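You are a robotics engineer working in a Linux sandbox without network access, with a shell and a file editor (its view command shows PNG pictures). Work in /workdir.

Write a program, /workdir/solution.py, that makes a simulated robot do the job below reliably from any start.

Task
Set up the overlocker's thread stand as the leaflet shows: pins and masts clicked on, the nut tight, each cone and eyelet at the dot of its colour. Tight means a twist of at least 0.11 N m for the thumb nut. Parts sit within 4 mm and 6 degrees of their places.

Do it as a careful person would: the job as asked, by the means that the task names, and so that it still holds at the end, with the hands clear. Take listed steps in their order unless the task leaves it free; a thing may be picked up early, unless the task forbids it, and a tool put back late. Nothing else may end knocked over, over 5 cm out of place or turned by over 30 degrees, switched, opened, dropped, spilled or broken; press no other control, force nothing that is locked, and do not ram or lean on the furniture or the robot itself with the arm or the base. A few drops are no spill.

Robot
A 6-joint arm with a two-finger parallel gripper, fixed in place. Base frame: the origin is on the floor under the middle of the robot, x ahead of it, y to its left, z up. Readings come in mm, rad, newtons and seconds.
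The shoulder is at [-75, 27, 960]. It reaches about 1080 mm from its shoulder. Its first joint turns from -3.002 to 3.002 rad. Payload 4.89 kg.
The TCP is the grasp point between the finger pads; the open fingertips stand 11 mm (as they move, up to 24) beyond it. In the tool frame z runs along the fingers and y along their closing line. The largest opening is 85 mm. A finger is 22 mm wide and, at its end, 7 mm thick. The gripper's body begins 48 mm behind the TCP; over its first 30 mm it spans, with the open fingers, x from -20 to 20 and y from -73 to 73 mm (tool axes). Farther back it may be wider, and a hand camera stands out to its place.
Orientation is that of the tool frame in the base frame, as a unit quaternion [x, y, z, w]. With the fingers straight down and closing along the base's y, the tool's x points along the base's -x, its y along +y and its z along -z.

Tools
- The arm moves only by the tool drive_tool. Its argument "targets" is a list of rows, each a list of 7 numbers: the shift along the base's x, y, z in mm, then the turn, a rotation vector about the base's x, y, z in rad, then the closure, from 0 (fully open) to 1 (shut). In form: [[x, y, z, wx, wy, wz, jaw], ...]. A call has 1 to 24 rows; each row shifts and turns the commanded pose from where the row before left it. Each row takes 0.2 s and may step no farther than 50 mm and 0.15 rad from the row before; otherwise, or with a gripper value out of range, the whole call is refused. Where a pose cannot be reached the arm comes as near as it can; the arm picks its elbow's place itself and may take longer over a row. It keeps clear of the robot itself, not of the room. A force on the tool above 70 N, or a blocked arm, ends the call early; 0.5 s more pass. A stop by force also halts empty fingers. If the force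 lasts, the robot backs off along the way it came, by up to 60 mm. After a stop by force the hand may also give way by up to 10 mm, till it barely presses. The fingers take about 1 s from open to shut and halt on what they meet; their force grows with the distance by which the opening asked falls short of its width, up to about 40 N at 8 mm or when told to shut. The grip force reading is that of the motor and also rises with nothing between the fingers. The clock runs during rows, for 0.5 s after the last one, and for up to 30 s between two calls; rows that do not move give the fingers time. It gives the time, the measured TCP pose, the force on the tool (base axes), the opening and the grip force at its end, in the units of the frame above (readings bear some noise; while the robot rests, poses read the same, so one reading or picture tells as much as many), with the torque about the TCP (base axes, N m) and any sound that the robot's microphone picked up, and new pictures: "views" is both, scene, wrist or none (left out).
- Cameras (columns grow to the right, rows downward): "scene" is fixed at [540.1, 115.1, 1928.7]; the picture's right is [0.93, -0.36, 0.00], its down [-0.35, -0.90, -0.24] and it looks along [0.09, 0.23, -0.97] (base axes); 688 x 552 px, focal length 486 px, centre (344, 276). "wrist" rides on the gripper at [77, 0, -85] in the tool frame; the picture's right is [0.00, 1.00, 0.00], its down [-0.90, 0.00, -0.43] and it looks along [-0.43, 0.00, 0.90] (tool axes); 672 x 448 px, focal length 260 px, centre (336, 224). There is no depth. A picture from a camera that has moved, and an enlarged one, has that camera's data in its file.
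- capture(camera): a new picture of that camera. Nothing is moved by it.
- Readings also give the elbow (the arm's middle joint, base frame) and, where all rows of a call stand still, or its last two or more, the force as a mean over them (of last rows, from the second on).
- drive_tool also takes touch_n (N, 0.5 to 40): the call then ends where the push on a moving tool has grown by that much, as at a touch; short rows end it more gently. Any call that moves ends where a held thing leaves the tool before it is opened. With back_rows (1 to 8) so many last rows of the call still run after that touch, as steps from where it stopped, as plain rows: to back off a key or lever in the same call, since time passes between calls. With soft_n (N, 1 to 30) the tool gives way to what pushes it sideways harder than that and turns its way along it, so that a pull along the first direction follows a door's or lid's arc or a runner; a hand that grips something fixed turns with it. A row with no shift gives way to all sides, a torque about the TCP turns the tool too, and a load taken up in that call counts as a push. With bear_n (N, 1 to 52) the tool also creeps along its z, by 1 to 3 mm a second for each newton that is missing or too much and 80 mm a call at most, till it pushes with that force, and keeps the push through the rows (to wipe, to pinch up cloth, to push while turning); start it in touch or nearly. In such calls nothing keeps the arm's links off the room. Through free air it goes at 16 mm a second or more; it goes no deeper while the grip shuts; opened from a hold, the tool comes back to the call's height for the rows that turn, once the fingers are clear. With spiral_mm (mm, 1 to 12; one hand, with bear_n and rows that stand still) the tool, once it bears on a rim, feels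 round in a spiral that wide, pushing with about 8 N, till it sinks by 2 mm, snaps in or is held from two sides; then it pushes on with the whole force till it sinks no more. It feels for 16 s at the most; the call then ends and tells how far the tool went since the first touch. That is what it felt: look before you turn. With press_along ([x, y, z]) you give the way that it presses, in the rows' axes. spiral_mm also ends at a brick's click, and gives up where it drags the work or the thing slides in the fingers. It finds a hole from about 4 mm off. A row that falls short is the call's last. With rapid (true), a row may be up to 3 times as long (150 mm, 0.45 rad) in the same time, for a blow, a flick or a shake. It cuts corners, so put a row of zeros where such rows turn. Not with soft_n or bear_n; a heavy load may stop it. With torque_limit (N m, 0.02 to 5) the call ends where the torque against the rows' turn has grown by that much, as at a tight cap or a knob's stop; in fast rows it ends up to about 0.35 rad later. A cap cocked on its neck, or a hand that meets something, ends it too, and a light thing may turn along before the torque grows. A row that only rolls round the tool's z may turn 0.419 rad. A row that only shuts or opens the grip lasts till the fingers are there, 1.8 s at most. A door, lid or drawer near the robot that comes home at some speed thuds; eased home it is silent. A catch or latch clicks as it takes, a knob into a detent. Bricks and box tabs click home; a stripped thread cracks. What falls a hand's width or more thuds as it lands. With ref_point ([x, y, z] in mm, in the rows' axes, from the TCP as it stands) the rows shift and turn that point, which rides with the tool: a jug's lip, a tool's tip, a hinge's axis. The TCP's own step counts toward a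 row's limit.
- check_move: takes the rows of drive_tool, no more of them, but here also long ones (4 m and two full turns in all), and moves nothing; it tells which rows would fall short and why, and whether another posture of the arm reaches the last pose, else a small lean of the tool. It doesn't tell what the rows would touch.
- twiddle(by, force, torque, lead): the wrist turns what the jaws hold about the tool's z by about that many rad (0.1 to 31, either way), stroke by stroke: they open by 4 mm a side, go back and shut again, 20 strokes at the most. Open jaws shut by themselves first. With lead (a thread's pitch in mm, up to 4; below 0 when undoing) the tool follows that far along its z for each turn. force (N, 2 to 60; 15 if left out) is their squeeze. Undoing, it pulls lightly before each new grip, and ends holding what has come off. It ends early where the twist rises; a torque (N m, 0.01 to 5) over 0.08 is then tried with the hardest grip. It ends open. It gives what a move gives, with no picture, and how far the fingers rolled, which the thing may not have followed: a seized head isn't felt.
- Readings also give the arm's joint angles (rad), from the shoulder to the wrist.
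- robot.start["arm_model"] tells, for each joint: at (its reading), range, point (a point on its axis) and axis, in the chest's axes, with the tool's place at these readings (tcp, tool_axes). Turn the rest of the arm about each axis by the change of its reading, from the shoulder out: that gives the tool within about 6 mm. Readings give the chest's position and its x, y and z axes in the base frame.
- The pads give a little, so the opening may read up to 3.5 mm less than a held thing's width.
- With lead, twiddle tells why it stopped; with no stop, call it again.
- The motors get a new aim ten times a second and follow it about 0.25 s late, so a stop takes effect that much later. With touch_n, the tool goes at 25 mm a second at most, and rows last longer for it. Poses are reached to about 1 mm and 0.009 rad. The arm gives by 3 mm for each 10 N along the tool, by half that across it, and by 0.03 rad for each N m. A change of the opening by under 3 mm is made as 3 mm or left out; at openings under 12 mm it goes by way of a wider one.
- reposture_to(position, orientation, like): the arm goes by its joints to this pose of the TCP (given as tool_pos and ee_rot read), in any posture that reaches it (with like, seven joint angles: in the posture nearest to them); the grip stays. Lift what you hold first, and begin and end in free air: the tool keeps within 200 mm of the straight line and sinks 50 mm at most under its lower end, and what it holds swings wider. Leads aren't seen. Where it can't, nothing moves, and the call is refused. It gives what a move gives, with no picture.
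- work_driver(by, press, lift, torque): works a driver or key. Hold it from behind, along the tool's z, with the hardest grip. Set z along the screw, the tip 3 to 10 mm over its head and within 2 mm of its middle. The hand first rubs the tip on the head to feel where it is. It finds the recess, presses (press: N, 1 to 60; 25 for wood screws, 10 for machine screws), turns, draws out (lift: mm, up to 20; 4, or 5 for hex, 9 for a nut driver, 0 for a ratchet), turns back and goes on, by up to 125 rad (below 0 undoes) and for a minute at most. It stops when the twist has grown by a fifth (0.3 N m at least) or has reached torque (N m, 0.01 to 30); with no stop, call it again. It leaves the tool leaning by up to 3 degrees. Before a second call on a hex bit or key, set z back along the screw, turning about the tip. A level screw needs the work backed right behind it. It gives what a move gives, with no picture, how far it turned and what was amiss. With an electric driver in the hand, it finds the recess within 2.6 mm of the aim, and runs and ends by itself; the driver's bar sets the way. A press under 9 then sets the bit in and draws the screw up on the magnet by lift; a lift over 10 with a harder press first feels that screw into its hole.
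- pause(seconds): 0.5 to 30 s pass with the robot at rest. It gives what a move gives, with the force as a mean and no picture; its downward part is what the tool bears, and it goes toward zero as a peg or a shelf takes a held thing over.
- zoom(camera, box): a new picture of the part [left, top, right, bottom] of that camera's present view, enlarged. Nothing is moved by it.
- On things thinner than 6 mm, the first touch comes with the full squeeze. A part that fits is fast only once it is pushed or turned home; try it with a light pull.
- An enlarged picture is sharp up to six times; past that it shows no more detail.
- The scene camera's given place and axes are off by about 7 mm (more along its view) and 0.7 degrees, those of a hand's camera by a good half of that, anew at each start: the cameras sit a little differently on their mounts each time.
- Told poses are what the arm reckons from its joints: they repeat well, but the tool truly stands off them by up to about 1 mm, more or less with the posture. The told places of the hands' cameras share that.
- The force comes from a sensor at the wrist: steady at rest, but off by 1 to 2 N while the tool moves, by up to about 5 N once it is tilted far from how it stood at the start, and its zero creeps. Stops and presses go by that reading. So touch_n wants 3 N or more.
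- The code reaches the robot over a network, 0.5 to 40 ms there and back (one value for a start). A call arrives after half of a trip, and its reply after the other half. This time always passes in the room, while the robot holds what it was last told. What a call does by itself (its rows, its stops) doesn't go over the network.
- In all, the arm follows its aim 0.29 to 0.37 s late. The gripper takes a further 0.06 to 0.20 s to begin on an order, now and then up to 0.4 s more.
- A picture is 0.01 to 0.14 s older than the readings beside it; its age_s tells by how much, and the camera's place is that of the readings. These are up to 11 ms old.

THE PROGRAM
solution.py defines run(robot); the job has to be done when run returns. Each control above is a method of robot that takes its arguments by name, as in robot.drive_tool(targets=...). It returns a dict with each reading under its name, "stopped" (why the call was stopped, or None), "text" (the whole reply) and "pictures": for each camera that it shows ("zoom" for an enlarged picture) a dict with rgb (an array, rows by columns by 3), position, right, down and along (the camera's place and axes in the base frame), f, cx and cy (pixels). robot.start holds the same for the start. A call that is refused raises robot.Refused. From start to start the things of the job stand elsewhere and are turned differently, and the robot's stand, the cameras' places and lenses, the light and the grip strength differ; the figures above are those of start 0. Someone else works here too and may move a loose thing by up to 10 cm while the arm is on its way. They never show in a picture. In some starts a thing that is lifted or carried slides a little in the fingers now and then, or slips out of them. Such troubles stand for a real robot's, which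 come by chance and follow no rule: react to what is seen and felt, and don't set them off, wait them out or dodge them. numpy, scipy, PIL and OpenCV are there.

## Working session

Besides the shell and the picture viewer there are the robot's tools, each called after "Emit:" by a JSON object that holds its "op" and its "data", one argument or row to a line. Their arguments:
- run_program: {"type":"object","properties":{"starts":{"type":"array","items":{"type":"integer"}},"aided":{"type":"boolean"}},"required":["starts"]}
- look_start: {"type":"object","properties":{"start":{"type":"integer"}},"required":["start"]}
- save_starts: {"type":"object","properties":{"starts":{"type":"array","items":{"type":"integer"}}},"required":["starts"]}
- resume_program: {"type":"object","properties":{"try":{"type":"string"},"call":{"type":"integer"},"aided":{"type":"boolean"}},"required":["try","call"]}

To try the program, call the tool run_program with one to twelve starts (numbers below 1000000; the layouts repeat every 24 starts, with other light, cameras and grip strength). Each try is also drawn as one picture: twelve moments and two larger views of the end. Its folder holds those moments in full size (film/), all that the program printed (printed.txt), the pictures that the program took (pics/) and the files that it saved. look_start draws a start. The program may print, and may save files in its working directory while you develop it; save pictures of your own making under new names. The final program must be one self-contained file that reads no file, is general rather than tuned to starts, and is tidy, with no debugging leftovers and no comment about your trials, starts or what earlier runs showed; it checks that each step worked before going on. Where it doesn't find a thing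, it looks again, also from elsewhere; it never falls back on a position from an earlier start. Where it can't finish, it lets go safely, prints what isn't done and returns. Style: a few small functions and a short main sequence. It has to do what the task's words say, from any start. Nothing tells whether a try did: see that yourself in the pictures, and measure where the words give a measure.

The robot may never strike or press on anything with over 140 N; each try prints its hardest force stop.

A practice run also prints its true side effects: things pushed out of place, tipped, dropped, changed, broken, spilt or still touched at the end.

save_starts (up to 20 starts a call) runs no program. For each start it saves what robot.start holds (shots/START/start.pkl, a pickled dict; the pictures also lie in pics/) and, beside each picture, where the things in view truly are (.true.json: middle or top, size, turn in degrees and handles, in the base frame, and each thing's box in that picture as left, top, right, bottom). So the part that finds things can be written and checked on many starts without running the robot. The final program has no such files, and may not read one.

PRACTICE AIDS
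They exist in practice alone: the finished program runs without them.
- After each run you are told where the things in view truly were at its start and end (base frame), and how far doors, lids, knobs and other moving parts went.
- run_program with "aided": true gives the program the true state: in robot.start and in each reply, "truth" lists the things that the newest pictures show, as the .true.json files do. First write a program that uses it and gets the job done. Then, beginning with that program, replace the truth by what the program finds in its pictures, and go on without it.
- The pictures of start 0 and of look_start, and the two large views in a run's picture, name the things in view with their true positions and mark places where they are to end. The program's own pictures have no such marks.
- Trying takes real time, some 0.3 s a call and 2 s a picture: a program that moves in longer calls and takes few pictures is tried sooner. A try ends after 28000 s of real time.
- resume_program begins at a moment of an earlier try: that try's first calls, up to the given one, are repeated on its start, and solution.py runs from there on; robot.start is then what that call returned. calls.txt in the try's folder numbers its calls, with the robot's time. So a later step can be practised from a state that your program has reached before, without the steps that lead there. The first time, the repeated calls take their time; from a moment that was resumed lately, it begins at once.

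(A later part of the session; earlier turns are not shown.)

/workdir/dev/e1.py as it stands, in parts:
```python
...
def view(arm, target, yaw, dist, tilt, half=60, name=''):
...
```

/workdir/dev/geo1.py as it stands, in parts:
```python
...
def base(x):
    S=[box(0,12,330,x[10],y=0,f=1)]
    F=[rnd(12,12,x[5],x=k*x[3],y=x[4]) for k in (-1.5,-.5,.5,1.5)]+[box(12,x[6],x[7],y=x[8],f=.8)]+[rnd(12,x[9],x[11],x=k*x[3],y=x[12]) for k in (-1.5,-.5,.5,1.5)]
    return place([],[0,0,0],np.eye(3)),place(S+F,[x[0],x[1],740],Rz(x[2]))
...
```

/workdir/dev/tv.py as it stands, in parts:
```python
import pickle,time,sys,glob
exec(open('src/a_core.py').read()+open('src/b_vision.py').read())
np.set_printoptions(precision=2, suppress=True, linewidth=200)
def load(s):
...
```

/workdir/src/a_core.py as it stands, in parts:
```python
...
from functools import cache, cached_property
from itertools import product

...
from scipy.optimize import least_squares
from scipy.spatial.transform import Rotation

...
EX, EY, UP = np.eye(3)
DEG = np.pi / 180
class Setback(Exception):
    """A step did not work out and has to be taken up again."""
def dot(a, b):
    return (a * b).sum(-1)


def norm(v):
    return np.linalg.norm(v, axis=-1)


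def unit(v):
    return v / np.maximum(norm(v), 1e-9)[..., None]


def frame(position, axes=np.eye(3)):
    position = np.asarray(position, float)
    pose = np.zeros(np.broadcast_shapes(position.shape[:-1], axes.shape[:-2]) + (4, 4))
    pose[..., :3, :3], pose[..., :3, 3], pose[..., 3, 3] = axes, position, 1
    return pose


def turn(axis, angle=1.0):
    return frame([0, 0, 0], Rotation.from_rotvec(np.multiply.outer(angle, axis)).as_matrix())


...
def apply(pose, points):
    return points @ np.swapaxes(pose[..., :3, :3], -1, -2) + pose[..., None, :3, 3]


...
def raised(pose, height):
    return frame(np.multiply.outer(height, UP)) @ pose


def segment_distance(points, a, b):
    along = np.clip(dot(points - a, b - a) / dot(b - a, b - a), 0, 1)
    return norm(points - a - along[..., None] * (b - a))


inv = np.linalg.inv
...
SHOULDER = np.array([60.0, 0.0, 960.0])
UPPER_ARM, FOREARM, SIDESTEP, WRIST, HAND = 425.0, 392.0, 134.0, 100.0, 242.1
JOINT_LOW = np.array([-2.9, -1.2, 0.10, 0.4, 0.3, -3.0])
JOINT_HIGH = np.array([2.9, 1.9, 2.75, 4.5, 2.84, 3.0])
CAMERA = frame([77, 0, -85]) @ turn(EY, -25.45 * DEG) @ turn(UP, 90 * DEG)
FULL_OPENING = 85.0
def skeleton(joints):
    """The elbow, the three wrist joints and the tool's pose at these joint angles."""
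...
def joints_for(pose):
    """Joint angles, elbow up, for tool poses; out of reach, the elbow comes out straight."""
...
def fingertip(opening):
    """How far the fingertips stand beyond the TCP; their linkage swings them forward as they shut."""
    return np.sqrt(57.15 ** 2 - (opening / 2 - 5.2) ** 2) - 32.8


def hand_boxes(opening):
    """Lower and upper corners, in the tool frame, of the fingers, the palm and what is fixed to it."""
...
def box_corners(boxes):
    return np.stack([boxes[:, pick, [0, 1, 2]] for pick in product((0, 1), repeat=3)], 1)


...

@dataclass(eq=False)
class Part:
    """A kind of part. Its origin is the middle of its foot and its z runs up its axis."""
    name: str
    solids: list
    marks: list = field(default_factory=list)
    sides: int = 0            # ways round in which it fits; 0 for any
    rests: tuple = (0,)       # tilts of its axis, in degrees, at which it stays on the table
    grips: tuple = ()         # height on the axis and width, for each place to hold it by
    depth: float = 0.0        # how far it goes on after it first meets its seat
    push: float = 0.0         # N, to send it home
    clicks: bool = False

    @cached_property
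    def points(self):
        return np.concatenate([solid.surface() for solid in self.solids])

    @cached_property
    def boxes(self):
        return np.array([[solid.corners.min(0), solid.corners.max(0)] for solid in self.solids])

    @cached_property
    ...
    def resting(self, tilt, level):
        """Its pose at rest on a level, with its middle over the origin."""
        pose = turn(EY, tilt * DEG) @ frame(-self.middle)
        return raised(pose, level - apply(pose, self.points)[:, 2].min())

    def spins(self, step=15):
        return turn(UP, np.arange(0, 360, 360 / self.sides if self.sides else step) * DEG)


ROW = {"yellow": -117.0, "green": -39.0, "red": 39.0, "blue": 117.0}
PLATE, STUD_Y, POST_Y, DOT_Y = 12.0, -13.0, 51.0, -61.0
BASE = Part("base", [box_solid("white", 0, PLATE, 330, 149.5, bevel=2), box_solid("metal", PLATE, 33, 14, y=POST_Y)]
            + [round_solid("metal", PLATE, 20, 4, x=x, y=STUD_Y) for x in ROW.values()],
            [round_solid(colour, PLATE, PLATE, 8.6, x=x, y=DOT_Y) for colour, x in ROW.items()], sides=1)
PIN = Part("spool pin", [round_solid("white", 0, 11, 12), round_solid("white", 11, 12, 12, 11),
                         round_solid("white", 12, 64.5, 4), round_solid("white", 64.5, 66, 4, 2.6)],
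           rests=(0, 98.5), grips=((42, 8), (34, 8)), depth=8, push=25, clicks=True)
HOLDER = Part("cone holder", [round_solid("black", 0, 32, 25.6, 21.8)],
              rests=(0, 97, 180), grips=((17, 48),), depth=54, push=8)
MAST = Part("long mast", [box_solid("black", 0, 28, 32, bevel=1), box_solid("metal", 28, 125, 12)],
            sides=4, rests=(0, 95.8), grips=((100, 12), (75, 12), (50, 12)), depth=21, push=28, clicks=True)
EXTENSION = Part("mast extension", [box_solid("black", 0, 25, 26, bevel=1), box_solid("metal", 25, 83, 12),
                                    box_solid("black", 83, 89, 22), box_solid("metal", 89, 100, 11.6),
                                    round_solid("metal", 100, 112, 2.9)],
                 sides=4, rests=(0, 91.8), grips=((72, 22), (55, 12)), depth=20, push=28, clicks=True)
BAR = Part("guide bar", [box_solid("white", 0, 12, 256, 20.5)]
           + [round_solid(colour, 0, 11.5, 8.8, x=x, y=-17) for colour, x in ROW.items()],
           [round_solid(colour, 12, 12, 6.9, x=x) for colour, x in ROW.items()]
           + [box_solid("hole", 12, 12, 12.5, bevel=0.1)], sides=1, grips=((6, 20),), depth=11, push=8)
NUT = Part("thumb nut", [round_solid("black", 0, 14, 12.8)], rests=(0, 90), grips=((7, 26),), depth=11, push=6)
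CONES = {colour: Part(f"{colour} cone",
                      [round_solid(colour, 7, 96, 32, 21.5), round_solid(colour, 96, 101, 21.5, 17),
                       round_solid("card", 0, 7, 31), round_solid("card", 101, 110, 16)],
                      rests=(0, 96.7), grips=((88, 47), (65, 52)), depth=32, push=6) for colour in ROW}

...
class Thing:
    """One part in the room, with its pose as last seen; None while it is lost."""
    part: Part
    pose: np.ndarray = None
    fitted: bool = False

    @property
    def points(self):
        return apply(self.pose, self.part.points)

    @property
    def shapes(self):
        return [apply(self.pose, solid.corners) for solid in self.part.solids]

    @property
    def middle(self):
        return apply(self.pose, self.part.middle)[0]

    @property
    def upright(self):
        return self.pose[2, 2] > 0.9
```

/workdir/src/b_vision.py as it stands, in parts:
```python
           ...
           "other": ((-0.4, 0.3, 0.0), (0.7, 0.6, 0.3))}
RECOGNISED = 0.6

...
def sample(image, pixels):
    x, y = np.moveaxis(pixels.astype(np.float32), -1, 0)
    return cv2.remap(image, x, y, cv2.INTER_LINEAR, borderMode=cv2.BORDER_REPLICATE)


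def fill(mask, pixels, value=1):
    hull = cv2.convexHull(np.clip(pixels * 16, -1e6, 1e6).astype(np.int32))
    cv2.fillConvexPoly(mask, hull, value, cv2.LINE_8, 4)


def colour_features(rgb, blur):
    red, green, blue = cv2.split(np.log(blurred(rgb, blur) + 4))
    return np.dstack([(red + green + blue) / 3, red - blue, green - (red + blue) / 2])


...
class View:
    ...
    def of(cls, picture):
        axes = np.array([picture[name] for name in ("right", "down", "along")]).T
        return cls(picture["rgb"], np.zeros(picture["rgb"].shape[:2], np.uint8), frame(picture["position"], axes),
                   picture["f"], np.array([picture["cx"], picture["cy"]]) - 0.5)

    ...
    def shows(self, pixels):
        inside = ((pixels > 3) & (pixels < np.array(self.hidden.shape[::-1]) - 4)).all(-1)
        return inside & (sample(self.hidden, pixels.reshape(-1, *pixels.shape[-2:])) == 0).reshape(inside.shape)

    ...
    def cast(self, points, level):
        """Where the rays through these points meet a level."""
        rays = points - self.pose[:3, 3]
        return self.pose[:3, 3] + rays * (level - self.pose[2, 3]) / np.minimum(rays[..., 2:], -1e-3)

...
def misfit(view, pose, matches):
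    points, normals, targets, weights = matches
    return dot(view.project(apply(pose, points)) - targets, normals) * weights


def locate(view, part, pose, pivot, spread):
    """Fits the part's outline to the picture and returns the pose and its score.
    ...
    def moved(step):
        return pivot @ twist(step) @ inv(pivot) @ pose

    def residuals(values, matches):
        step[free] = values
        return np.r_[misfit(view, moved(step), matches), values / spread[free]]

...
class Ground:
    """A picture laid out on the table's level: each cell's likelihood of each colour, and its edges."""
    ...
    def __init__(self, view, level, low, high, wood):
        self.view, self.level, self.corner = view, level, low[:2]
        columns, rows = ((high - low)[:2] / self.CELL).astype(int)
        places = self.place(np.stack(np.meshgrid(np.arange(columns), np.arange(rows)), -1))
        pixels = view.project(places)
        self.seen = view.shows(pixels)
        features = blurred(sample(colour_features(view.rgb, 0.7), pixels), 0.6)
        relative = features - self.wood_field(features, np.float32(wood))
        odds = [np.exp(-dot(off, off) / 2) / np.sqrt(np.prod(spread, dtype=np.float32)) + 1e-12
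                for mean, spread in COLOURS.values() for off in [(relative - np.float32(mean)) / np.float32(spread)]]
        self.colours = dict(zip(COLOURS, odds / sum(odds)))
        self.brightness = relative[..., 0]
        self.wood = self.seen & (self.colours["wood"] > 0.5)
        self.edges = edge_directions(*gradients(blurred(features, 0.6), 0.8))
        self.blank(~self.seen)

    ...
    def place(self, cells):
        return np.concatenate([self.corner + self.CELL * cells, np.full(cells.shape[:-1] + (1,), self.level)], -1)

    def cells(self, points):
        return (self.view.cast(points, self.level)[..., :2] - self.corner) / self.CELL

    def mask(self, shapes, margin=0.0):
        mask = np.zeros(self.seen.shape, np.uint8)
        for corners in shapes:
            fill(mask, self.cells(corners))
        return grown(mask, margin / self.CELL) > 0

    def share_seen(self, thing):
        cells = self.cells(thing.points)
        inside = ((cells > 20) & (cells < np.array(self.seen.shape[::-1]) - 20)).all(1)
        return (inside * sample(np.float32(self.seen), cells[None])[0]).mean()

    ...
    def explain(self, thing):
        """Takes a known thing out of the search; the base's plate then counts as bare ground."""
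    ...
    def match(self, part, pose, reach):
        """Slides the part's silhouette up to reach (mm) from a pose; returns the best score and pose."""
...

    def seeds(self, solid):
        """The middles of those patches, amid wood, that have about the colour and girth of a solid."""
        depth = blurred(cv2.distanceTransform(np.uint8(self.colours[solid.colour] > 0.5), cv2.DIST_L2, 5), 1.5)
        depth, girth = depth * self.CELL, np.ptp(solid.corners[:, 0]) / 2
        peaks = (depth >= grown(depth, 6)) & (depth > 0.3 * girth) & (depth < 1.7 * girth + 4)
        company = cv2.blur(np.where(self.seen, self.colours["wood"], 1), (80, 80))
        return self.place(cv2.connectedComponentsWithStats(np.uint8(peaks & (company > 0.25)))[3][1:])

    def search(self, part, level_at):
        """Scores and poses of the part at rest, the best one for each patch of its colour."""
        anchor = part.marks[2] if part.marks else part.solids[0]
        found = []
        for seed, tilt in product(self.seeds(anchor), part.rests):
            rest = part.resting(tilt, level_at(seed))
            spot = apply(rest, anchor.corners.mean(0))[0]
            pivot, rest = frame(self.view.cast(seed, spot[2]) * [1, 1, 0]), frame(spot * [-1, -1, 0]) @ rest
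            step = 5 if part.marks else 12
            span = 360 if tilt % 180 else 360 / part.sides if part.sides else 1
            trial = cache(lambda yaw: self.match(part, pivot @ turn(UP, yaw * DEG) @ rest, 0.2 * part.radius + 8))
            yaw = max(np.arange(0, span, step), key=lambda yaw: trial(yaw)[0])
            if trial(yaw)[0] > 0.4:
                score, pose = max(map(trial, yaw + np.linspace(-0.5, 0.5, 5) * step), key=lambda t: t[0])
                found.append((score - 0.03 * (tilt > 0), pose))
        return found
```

```bash
cd /workdir && python3 - <<'EOF'
s=open('src/a_core.py').read()
s=s.replace("from scipy.spatial.transform","from scipy.spatial import cKDTree\nfrom scipy.spatial.transform")
s=s.replace("JOINT_LOW = np.array([-2.9, -1.2, 0.10, 0.4, 0.3, -3.0])\nJOINT_HIGH = np.array([2.9, 1.9, 2.75, 4.5, 2.84, 3.0])","JOINT_LOW = np.array([-2.9, -1.2, 0.15, 0.4, 0.3, -2.95])\nJOINT_HIGH = np.array([2.9, 1.9, 2.7, 4.5, 2.84, 2.95])")
s=s.replace('''    clicks: bool = False
''','''    clicks: bool = False
    lean: float = 60.0        # degrees that the tool may lean while it is put on
''')
s=s.replace("grips=((42, 8), (34, 8))","grips=((40, 8), (50, 8))")
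s=s.replace("grips=((100, 12), (75, 12), (50, 12))","grips=((60, 12), (80, 12), (108, 12))")
s=s.replace("grips=((72, 22), (55, 12))","grips=((46, 12),)")
s=s.replace("grips=((7, 26),), depth=11, push=6)","grips=((7, 26),), depth=11, push=6, lean=0)")
s=s.replace("grips=((88, 47), (65, 52))","grips=((90, 48), (70, 53))")
s=s.replace('''    """One part in the room, with its pose as last seen; None while it is lost."""
    part: Part
    pose: np.ndarray = None
    fitted: bool = False
''','''    """One part in the room."""
    part: Part
    pose: np.ndarray = None   # as last seen; None while it is lost
    seat: "Seat" = None       # where it has been put on
''')
s=s.replace('''@dataclass(eq=False)
class Thing:''','''@dataclass(eq=False)
class Seat:
    """The place of a part on the finished stand, in the base's frame."""
    part: Part
    place: tuple


LEAFLET = [[Seat(PIN, (x, STUD_Y, PLATE)) for x in ROW.values()],
           [Seat(HOLDER, (x, STUD_Y, 24)) for x in ROW.values()],
           [Seat(MAST, (0, POST_Y, PLATE))],
           [Seat(EXTENSION, (0, POST_Y, 117))],
           [Seat(BAR, (0, POST_Y, 206))],
           [Seat(NUT, (0, POST_Y, 218))],
           [Seat(CONES[colour], (x, STUD_Y, 24)) for colour, x in ROW.items()]]


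@dataclass(eq=False)
class Thing:''')
open('src/a_core.py','w').write(s)
s=open('src/b_vision.py').read()
s=s.replace('''        return np.r_[misfit(view, moved(step), matches), values / spread[free]]''','''        return np.r_[misfit(view, moved(step), matches), values / spread[free] * np.sqrt(len(matches[0]) + 1) / 6]''')
s=s.replace('''        self.seen = view.shows(pixels)
''','''        self.seen = view.shows(pixels) & (unit(view.pose[:3, 3] - places)[..., 2] > 0.55)
''')
s=s.replace('''                score, pose = max(map(trial, yaw + np.linspace(-0.5, 0.5, 5) * step), key=lambda t: t[0])
                found.append((score - 0.03 * (tilt > 0), pose))
        return found
''','''                score, pose = self.follow(part, trial(yaw)[1], step / 2)
                found.append((score - 0.03 * (tilt > 0), pose))
        return found
''')
s=s.replace('''    def seeds(self, solid):''','''    def follow(self, part, pose, degrees):
        """Like match, but the part may also have turned a little on the table."""
        pivot = frame(apply(pose, part.middle)[0])
        turns = np.linspace(-degrees, degrees, 7) * DEG if part.sides or abs(pose[2, 2]) < 0.9 else [0.0]
        tries = [self.match(part, pivot @ turn(UP, angle) @ inv(pivot) @ pose, 24) for angle in turns]
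        return self.match(part, max(tries, key=lambda t: t[0])[1], 5)

    def seeds(self, solid):''')
open('src/b_vision.py','w').write(s)
EOF
cat > src/c_room.py <<'EOF'
class Room:
    """What is known of the table and of the things on it."""

    def __init__(self, scene):
        height, width = scene.rgb.shape[:2]
        middle = colour_features(scene.rgb[height // 4:-height // 4, width // 4:-width // 4], 2)
        self.wood = np.median(middle, (0, 1))
        self.level = USUAL_TABLE_HEIGHT
        self.centre = scene.cast(scene.pose[:3, 3] + scene.pose[:3, 2], self.level)
        self.scene_fix = np.eye(4)
        self.clutter = self.spots = np.zeros((0, 3))
        self.base = Thing(BASE)
        self.things = [Thing(seat.part) for step in LEAFLET for seat in step]

    @property
    def known(self):
        return [thing for thing in [self.base] + self.things if thing.pose is not None]

    def seat_pose(self, seat):
        return self.base.pose @ frame(seat.place)

    def is_filled(self, seat):
        return any(thing.seat is seat for thing in self.things)

    def move_base(self, pose):
        self.base.pose = pose
        for thing in self.things:
            if thing.seat:
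                thing.pose = self.seat_pose(thing.seat)

    def level_at(self, point):
        on_plate = self.base.pose is not None and (abs(apply(inv(self.base.pose), point)[0, :2]) < (165, 75)).all()
        return self.level + PLATE * on_plate

    def ground(self, view):
        reach = min(1.5 * (view.pose[2, 3] - self.level) + 220, 1000)
        centre = self.centre if reach == 1000 else view.pose[:3, 3]
        return Ground(view, self.level, centre - reach, centre + reach, self.wood)

    def find_base(self, ground):
        """Keeps the base's pose where the picture bears it out, else looks for it anew."""
        if self.base.pose is not None:
            score, pose = ground.follow(BASE, self.base.pose, 3)
            if score > RECOGNISED - 0.1 and norm(apply(pose, BASE.points) - self.base.points).max() < 12:
                return
        score, pose = max(ground.search(BASE, lambda point: self.level), key=lambda t: t[0], default=(0, None))
        if score > RECOGNISED:
            self.move_base(locate(ground.view, BASE, pose, pose, [4, 4, 0, 0, 0, 0.03])[0])
        elif self.base.pose is None:
            raise Setback("the base is not in sight")

    def recognise(self, ground):
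        """Brings the things that a picture shows up to date, and looks for those that are lost."""
        if ground.share_seen(self.base) > 0.8:
            self.find_base(ground)
        for thing in sorted(self.known, key=lambda thing: (thing is not self.base, -thing.points[:, 2].max())):
            if thing is not self.base and not thing.seat and ground.share_seen(thing) > 0.85:
                score, pose = ground.follow(thing.part, thing.pose, 6)
                print(f"   follow {thing.part.name} {score:.2f} {pose[:2, 3] - thing.pose[:2, 3]}") if score < .68 else 0  #DEV
                thing.pose = pose if score > RECOGNISED else None
            if thing.pose is not None:
                ground.explain(thing)
        for kinds in (CONES.values(), [BAR, HOLDER], [MAST, EXTENSION, NUT], [PIN]):
            lost = [thing for thing in self.things if thing.pose is None and thing.part in kinds]
            found = [(score, pose, part) for part in kinds if any(thing.part is part for thing in lost)
                     for score, pose in ground.search(part, self.level_at)]
            for _, pose, part in sorted(found, key=lambda t: -t[0] - t[2].radius / 400):
                thing = next((thing for thing in lost if thing.part is part and thing.pose is None), None)
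                if thing and ground.share_seen(Thing(part, pose)) > 0.6 and ground.match(part, pose, 3)[0] > RECOGNISED:
                    thing.pose = pose
                    print(f"   found {part.name} {_:.2f} {thing.middle} {pose[2, 2]:.1f}")  #DEV
                    ground.explain(thing)

    def map_table(self, ground):
        """Notes the free spots of the table, and as clutter all that borders it but its front edge."""
        bare = np.uint8(ground.wood | ground.mask([shape for thing in self.known for shape in thing.shapes], 12))
        bare = cv2.morphologyEx(bare, cv2.MORPH_OPEN, np.ones((5, 5)))
        border = max(cv2.findContours(bare, cv2.RETR_EXTERNAL, cv2.CHAIN_APPROX_NONE)[0], key=cv2.contourArea)
        top, hull = np.zeros_like(bare), np.zeros_like(bare)
        cv2.fillPoly(top, [border], 1)
        fill(hull, border[:, 0])
        rim = ground.place(border[::9, 0])
        inward = rim + 45 * unit((SHOULDER - rim) * [1, 1, 0])
        rim = rim[sample(hull, ground.cells(inward)[None])[0] > 0]
        self.clutter = (rim[:, None] + np.arange(10, CLUTTER_HEIGHT, 25)[:, None] * UP).reshape(-1, 3)
        inside = cv2.distanceTransform(top, cv2.DIST_L2, 5) * ground.CELL > 75
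        self.spots = ground.place(np.argwhere(inside[::14, ::14])[:, ::-1] * 14)


EOF
sed -i 's/^RECOGNISED = 0.6/RECOGNISED = 0.6\nUSUAL_TABLE_HEIGHT, CLUTTER_HEIGHT = 740.0, 300.0/' src/b_vision.py
cat > src/d_plan.py <<'EOF'
# ---------------------------------------------------------------- planning

TIP_GAP, TIGHT, ROOMY = 1.8, 3.0, 25.0


def gap(pose, boxes, points):
    """The distance between boxes that ride on a pose and a cloud of points."""
    local = (points - pose[:3, 3]) @ pose[:3, :3]
    return norm(np.maximum(np.maximum(boxes[:, :1] - local, local - boxes[:, 1:]), 0)).min(initial=ROOMY)


def posture_cost(joints):
    """Grows with the tool's lean and toward the ends of the joints' travel; infinite beyond them."""
    lean = np.arccos(np.clip(-skeleton(joints)[-1][..., 2, 2], -1, 1)) / DEG
    margin = np.minimum(joints - JOINT_LOW, JOINT_HIGH - joints)
    cost = lean ** 2 / 80 + (np.maximum(0.3 - margin, 0) * [0, 0, 90, 30, 30, 20]).sum(-1) + abs(joints[..., 5])
    return np.where((margin > 0).all(-1), cost, np.inf)


def cheapest(costs, surcharge):
    """The least total and its index; the costly surcharge is only worked out where it can matter."""
    best = np.inf, None
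    for index in np.argsort(costs):
        if costs[index] >= best[0]:
            break
        best = min(best, (costs[index] + surcharge(index), index), key=lambda t: t[0])
    return best


class Obstacles:
    """The clutter and the things that the arm has to stay clear of."""

    def __init__(self, room, without=None):
        self.level = room.level
        self.points = np.concatenate([room.clutter, [[0, 0, 0]]] + [t.points for t in room.known if t is not without])
        self.tree = cKDTree(self.points)

    def near(self, point, radius, floor):
        points = self.points[self.tree.query_ball_point(point, radius + ROOMY)]
        return points[points[:, 2] > floor + 0.5]

    def clearance(self, joints, opening, floor=None, load=None):
        """The least gap round the arm, its hand and its load; the fingertips may come down to a floor."""
        bend, first, second, third, tool = skeleton(joints)
        limbs = np.linspace([bend, first, second, third], [first, second, third, tool[:3, 3] - 115 * tool[:3, 2]], 16)
        limb_gaps = np.minimum(self.tree.query(limbs, distance_upper_bound=80)[0], limbs[..., 2] - self.level)
        boxes = hand_boxes(opening)
        corners = apply(tool, box_corners(boxes))
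        heights = corners[..., 2].min(1) - (floor or self.level)
        if floor:
            fingers = boxes[:, 1, 2] > 0
            heights[fingers] = np.where(heights[fingers] > 1, ROOMY, 0)
        gaps = [(limb_gaps - [50, 48, 45, 40]).min(), heights.min(), segment_distance(corners, bend, first).min() - 42,
                gap(tool, boxes, self.near(tool[:3, 3] - 55 * tool[:3, 2], 120, floor or self.level))]
        if load:
            part, pose = load[0], tool @ load[1]
            gaps += [gap(pose, part.boxes, self.near(apply(pose, part.middle)[0], part.radius + 15, self.level)),
                     apply(pose, part.points)[:, 2].min() - self.level]
        return min(gaps)

    def crowding(self, tool, openings, rise, floor):
        """The cost of working at a pose that the tool comes straight down to from rise above."""
        joints = joints_for(raised(tool, np.linspace(0, rise, int(rise / 22) + 2)))
        if np.isinf(posture_cost(joints)).any():
            return np.inf
        least = 15.0
        for step, opening in [(joints[0], openings[0])] + [(step, openings[1]) for step in joints]:
            least = min(least, self.clearance(step, opening, floor))
            if least < TIGHT:
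                return np.inf
        return (15 - least) ** 2 / 3

    def route(self, start, goal, opening, load=None):
        """Legs of joint angles from start to goal, over the lowest arch that leaves room enough."""
        def lifted(joints, height):
            _, first, _, _, tool = skeleton(joints)
            angle = max(self.level + height - tool[2, 3], 0) / max(norm((first - SHOULDER)[:2]), 400)
            return joints - angle * np.array([0, 1, 0, 1, 0, 0])

        def least(leg):
            return min(self.clearance(joints, opening, load=load) for joints in leg[::5])

        ends = [min(self.clearance(joints, opening, load=load), ROOMY) - 2 for joints in (start, goal)]
        best = -np.inf, None
        for height in (0, 90, 130, 170, 220, 280, 340, 420, 500):
            stops = [start, lifted(start, height), lifted(goal, height), goal]
            legs = [np.linspace(a, b, 5 * int(abs(b - a) @ [40, 40, 30, 16, 14, 6] + 1) + 1) for a, b in pairwise(stops)]
            spare = min(least(legs[0]) - ends[0], least(legs[2]) - ends[1],
                        least(legs[1]) - (min(ends) if height == 0 and len(legs[1]) < 30 else ROOMY - 2))
            best = max(best, (spare, legs), key=lambda t: t[0])
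            if spare >= 0:
                break
        print(f"   route h={height} spare={best[0]:.0f} ends={np.array(ends)}") if best[0] < 0 else 0  #DEV
        if min(map(least, best[1])) < min(TIGHT, ends[0]):
            raise Setback("the arm finds no clear way")
        return best[1]


def viewpoints(target, leans, distances):
    """Tool poses from which the hand's camera has the target in plain sight, past the fingers."""
    sight = unit(np.array([-0.18, 0, 1]))
    return np.array([frame(target) @ turn(UP, yaw * DEG) @ turn(EY, (180 + lean) * DEG)
                     @ frame(-CAMERA[:3, 3] - distance * sight)
                     for yaw, lean, distance in product(range(0, 360, 20), leans, distances)])


@dataclass
class Move:
    """How a thing is taken and where it is put."""
    pick: np.ndarray      # the tool's pose as it takes the thing
    grasp: np.ndarray     # the tool's pose in the thing's frame
    width: float
    goal: np.ndarray      # the thing's pose when it has been put

    @property
    def opening(self):
        return min(self.width + 18, FULL_OPENING)


def rise_over(tool, opening, points):
    """How far the tool has to go up for its fingertips to be above these points."""
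    return points[:, 2].max() - apply(tool, box_corners(hand_boxes(opening)))[..., 2].min() + 14


def grasps(thing):
    """Ways to take a thing off the table, as cost, pose of the thing between the fingers, grasp and width.

    A lying thing may be taken askew: it then swings round on the table as the fingers shut.
    """
    part, floor = thing.part, thing.points[:, 2].min()
    sides = turn(UP, np.array([0, np.pi])) if part.sides == 1 else [np.eye(4)]
    for (rank, (height, width)), side, pose in product(enumerate(part.grips), sides, thing.pose @ part.spins()):
        if abs(pose[2, 1]) > 0.12:
            continue
        station = frame([0, 0, height]) @ side
        pivot, tip = frame((pose @ station)[:3, 3]), fingertip(width)
        for pitched in station @ turn(EY, np.arange(0, 360, 5) * DEG):
            up = (pose @ pitched)[2, :3]
            if up[2] > -np.cos(62 * DEG):
                continue
            centre, lowest = np.array([0, 0, tip - 16]), np.array([-11 * np.clip(6 * up[0], -1, 1), 0, tip])
            share = np.clip(1 - (pivot[2, 3] - floor - TIP_GAP) / dot(centre - lowest, up), 0, 1)
            grasp = pitched @ frame(share * (centre - lowest) - centre)
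            for skew in (0,) if abs(pose[2, 2]) > 0.9 else (0, -15, 15, -30, 30):
                yield 6 * rank + 4 * abs(skew), pivot @ turn(UP, skew * DEG) @ inv(pivot) @ pose, grasp, width


def plan_move(room, thing, goals, goal_costs, depth=0.0, lean=62.0):
    """The best grasp and goal for a thing, or None; the goal is entered from depth above."""
    part, obstacles = thing.part, Obstacles(room, without=thing)
    costs, poses, holds, widths = map(np.array, zip(*grasps(thing)))
    goal_floor = apply(goals[0], part.points)[:, 2].min()
    endings = {}

    def ending(grasp, width):
        if min(gap(grasp, hand_boxes(width + spare), part.points) for spare in (5, 18)) < 1:
            return np.inf, None
        tools = goals @ grasp
        totals = goal_costs + posture_cost(joints_for(tools))
        totals[(tools[:, 2, 2] > -np.cos((lean + 1) * DEG)) | (abs(tools[:, 2, 1]) > 0.12)] = np.inf

        def crowding(k):
            rise = max(rise_over(tools[k], width, apply(goals[k], part.points)), depth + 15)
            return obstacles.crowding(tools[k], (width, width + 12), rise, goal_floor)
        return cheapest(totals, crowding)

    def surcharge(k):
        key = holds[k].round(1).tobytes()
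        if key not in endings:
            endings[key] = ending(holds[k], widths[k])
        if np.isinf(endings[key][0]):
            return np.inf
        tool, opening = poses[k] @ holds[k], widths[k] + 18
        if gap(tool, hand_boxes(opening), thing.points) < 1:
            return np.inf
        rise, floor = rise_over(tool, opening, thing.points), thing.points[:, 2].min()
        return endings[key][0] + obstacles.crowding(tool, (widths[k], opening), rise, floor)

    total, k = cheapest(costs + posture_cost(joints_for(poses @ holds)), surcharge)
    if k is None:
        return None
    move = Move(poses[k] @ holds[k], holds[k], widths[k], goals[endings[holds[k].round(1).tobytes()][1]])
    print(f"   plan {part.name} cost {total:.0f} end {endings[holds[k].round(1).tobytes()][0]:.0f} own {costs[k]} lean {np.degrees(np.arccos(-move.pick[2, 2])):.0f}->{np.degrees(np.arccos(-(move.goal @ move.grasp)[2, 2])):.0f} q {joints_for(move.pick)} -> {joints_for(move.goal @ move.grasp)}")  #DEV
    return move


def free_spots(room, thing, tilt):
    """Poses, with their costs, in which a thing can rest with room round it and within easy reach."""
    rest = thing.part.resting(tilt, 0)
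    spots = room.spots * [1, 1, 0] + room.level * UP
    room_round = cKDTree(Obstacles(room, without=thing).points[:, :2]).query(spots[:, :2])[0]
    room_round -= norm(apply(rest, thing.part.points)[:, :2]).max()
    costs = (norm(spots - thing.middle) / 20 + np.maximum(75 - room_round, 0)
             + np.maximum(abs(norm((spots - SHOULDER)[:, :2]) - 620) - 90, 0) / 4)
    costs[room_round < 25] = np.inf
    chosen = []
    while len(chosen) < 8 and np.isfinite(costs.min()):
        chosen.append((spots[costs.argmin()], costs.min()))
        costs[norm(spots - chosen[-1][0]) < 60] = np.inf
    if not chosen:
        raise Setback("the table has no free spot")
    turns = np.concatenate([turn(UP, np.arange(0, 360, 20) * DEG) @ rest @ turn(UP, side) for side in (0, np.pi)])
    turns = turns[:len(turns) // (2 if tilt == 0 else 1)]
    return (np.concatenate([frame(spot) @ turns for spot, _ in chosen]),
            np.repeat([cost for _, cost in chosen], len(turns)))


def plan_to_seat(room, thing, seat):
    goals = room.seat_pose(seat) @ thing.part.spins()
    return plan_move(room, thing, goals, np.zeros(len(goals)), thing.part.depth, thing.part.lean)


def plan_to_table(room, thing):
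    """Stands a thing up within easy reach or, failing that, lays it where that can be done next."""
    for tilt in thing.part.rests[:1 if thing.upright else 2]:
        move = plan_move(room, thing, *free_spots(room, thing, tilt))
        if move:
            return move
    return None


EOF
sed -i 's/from itertools import product/from itertools import pairwise, product/' src/a_core.py; python3 --version
```

```text
Python 3.13.15
```

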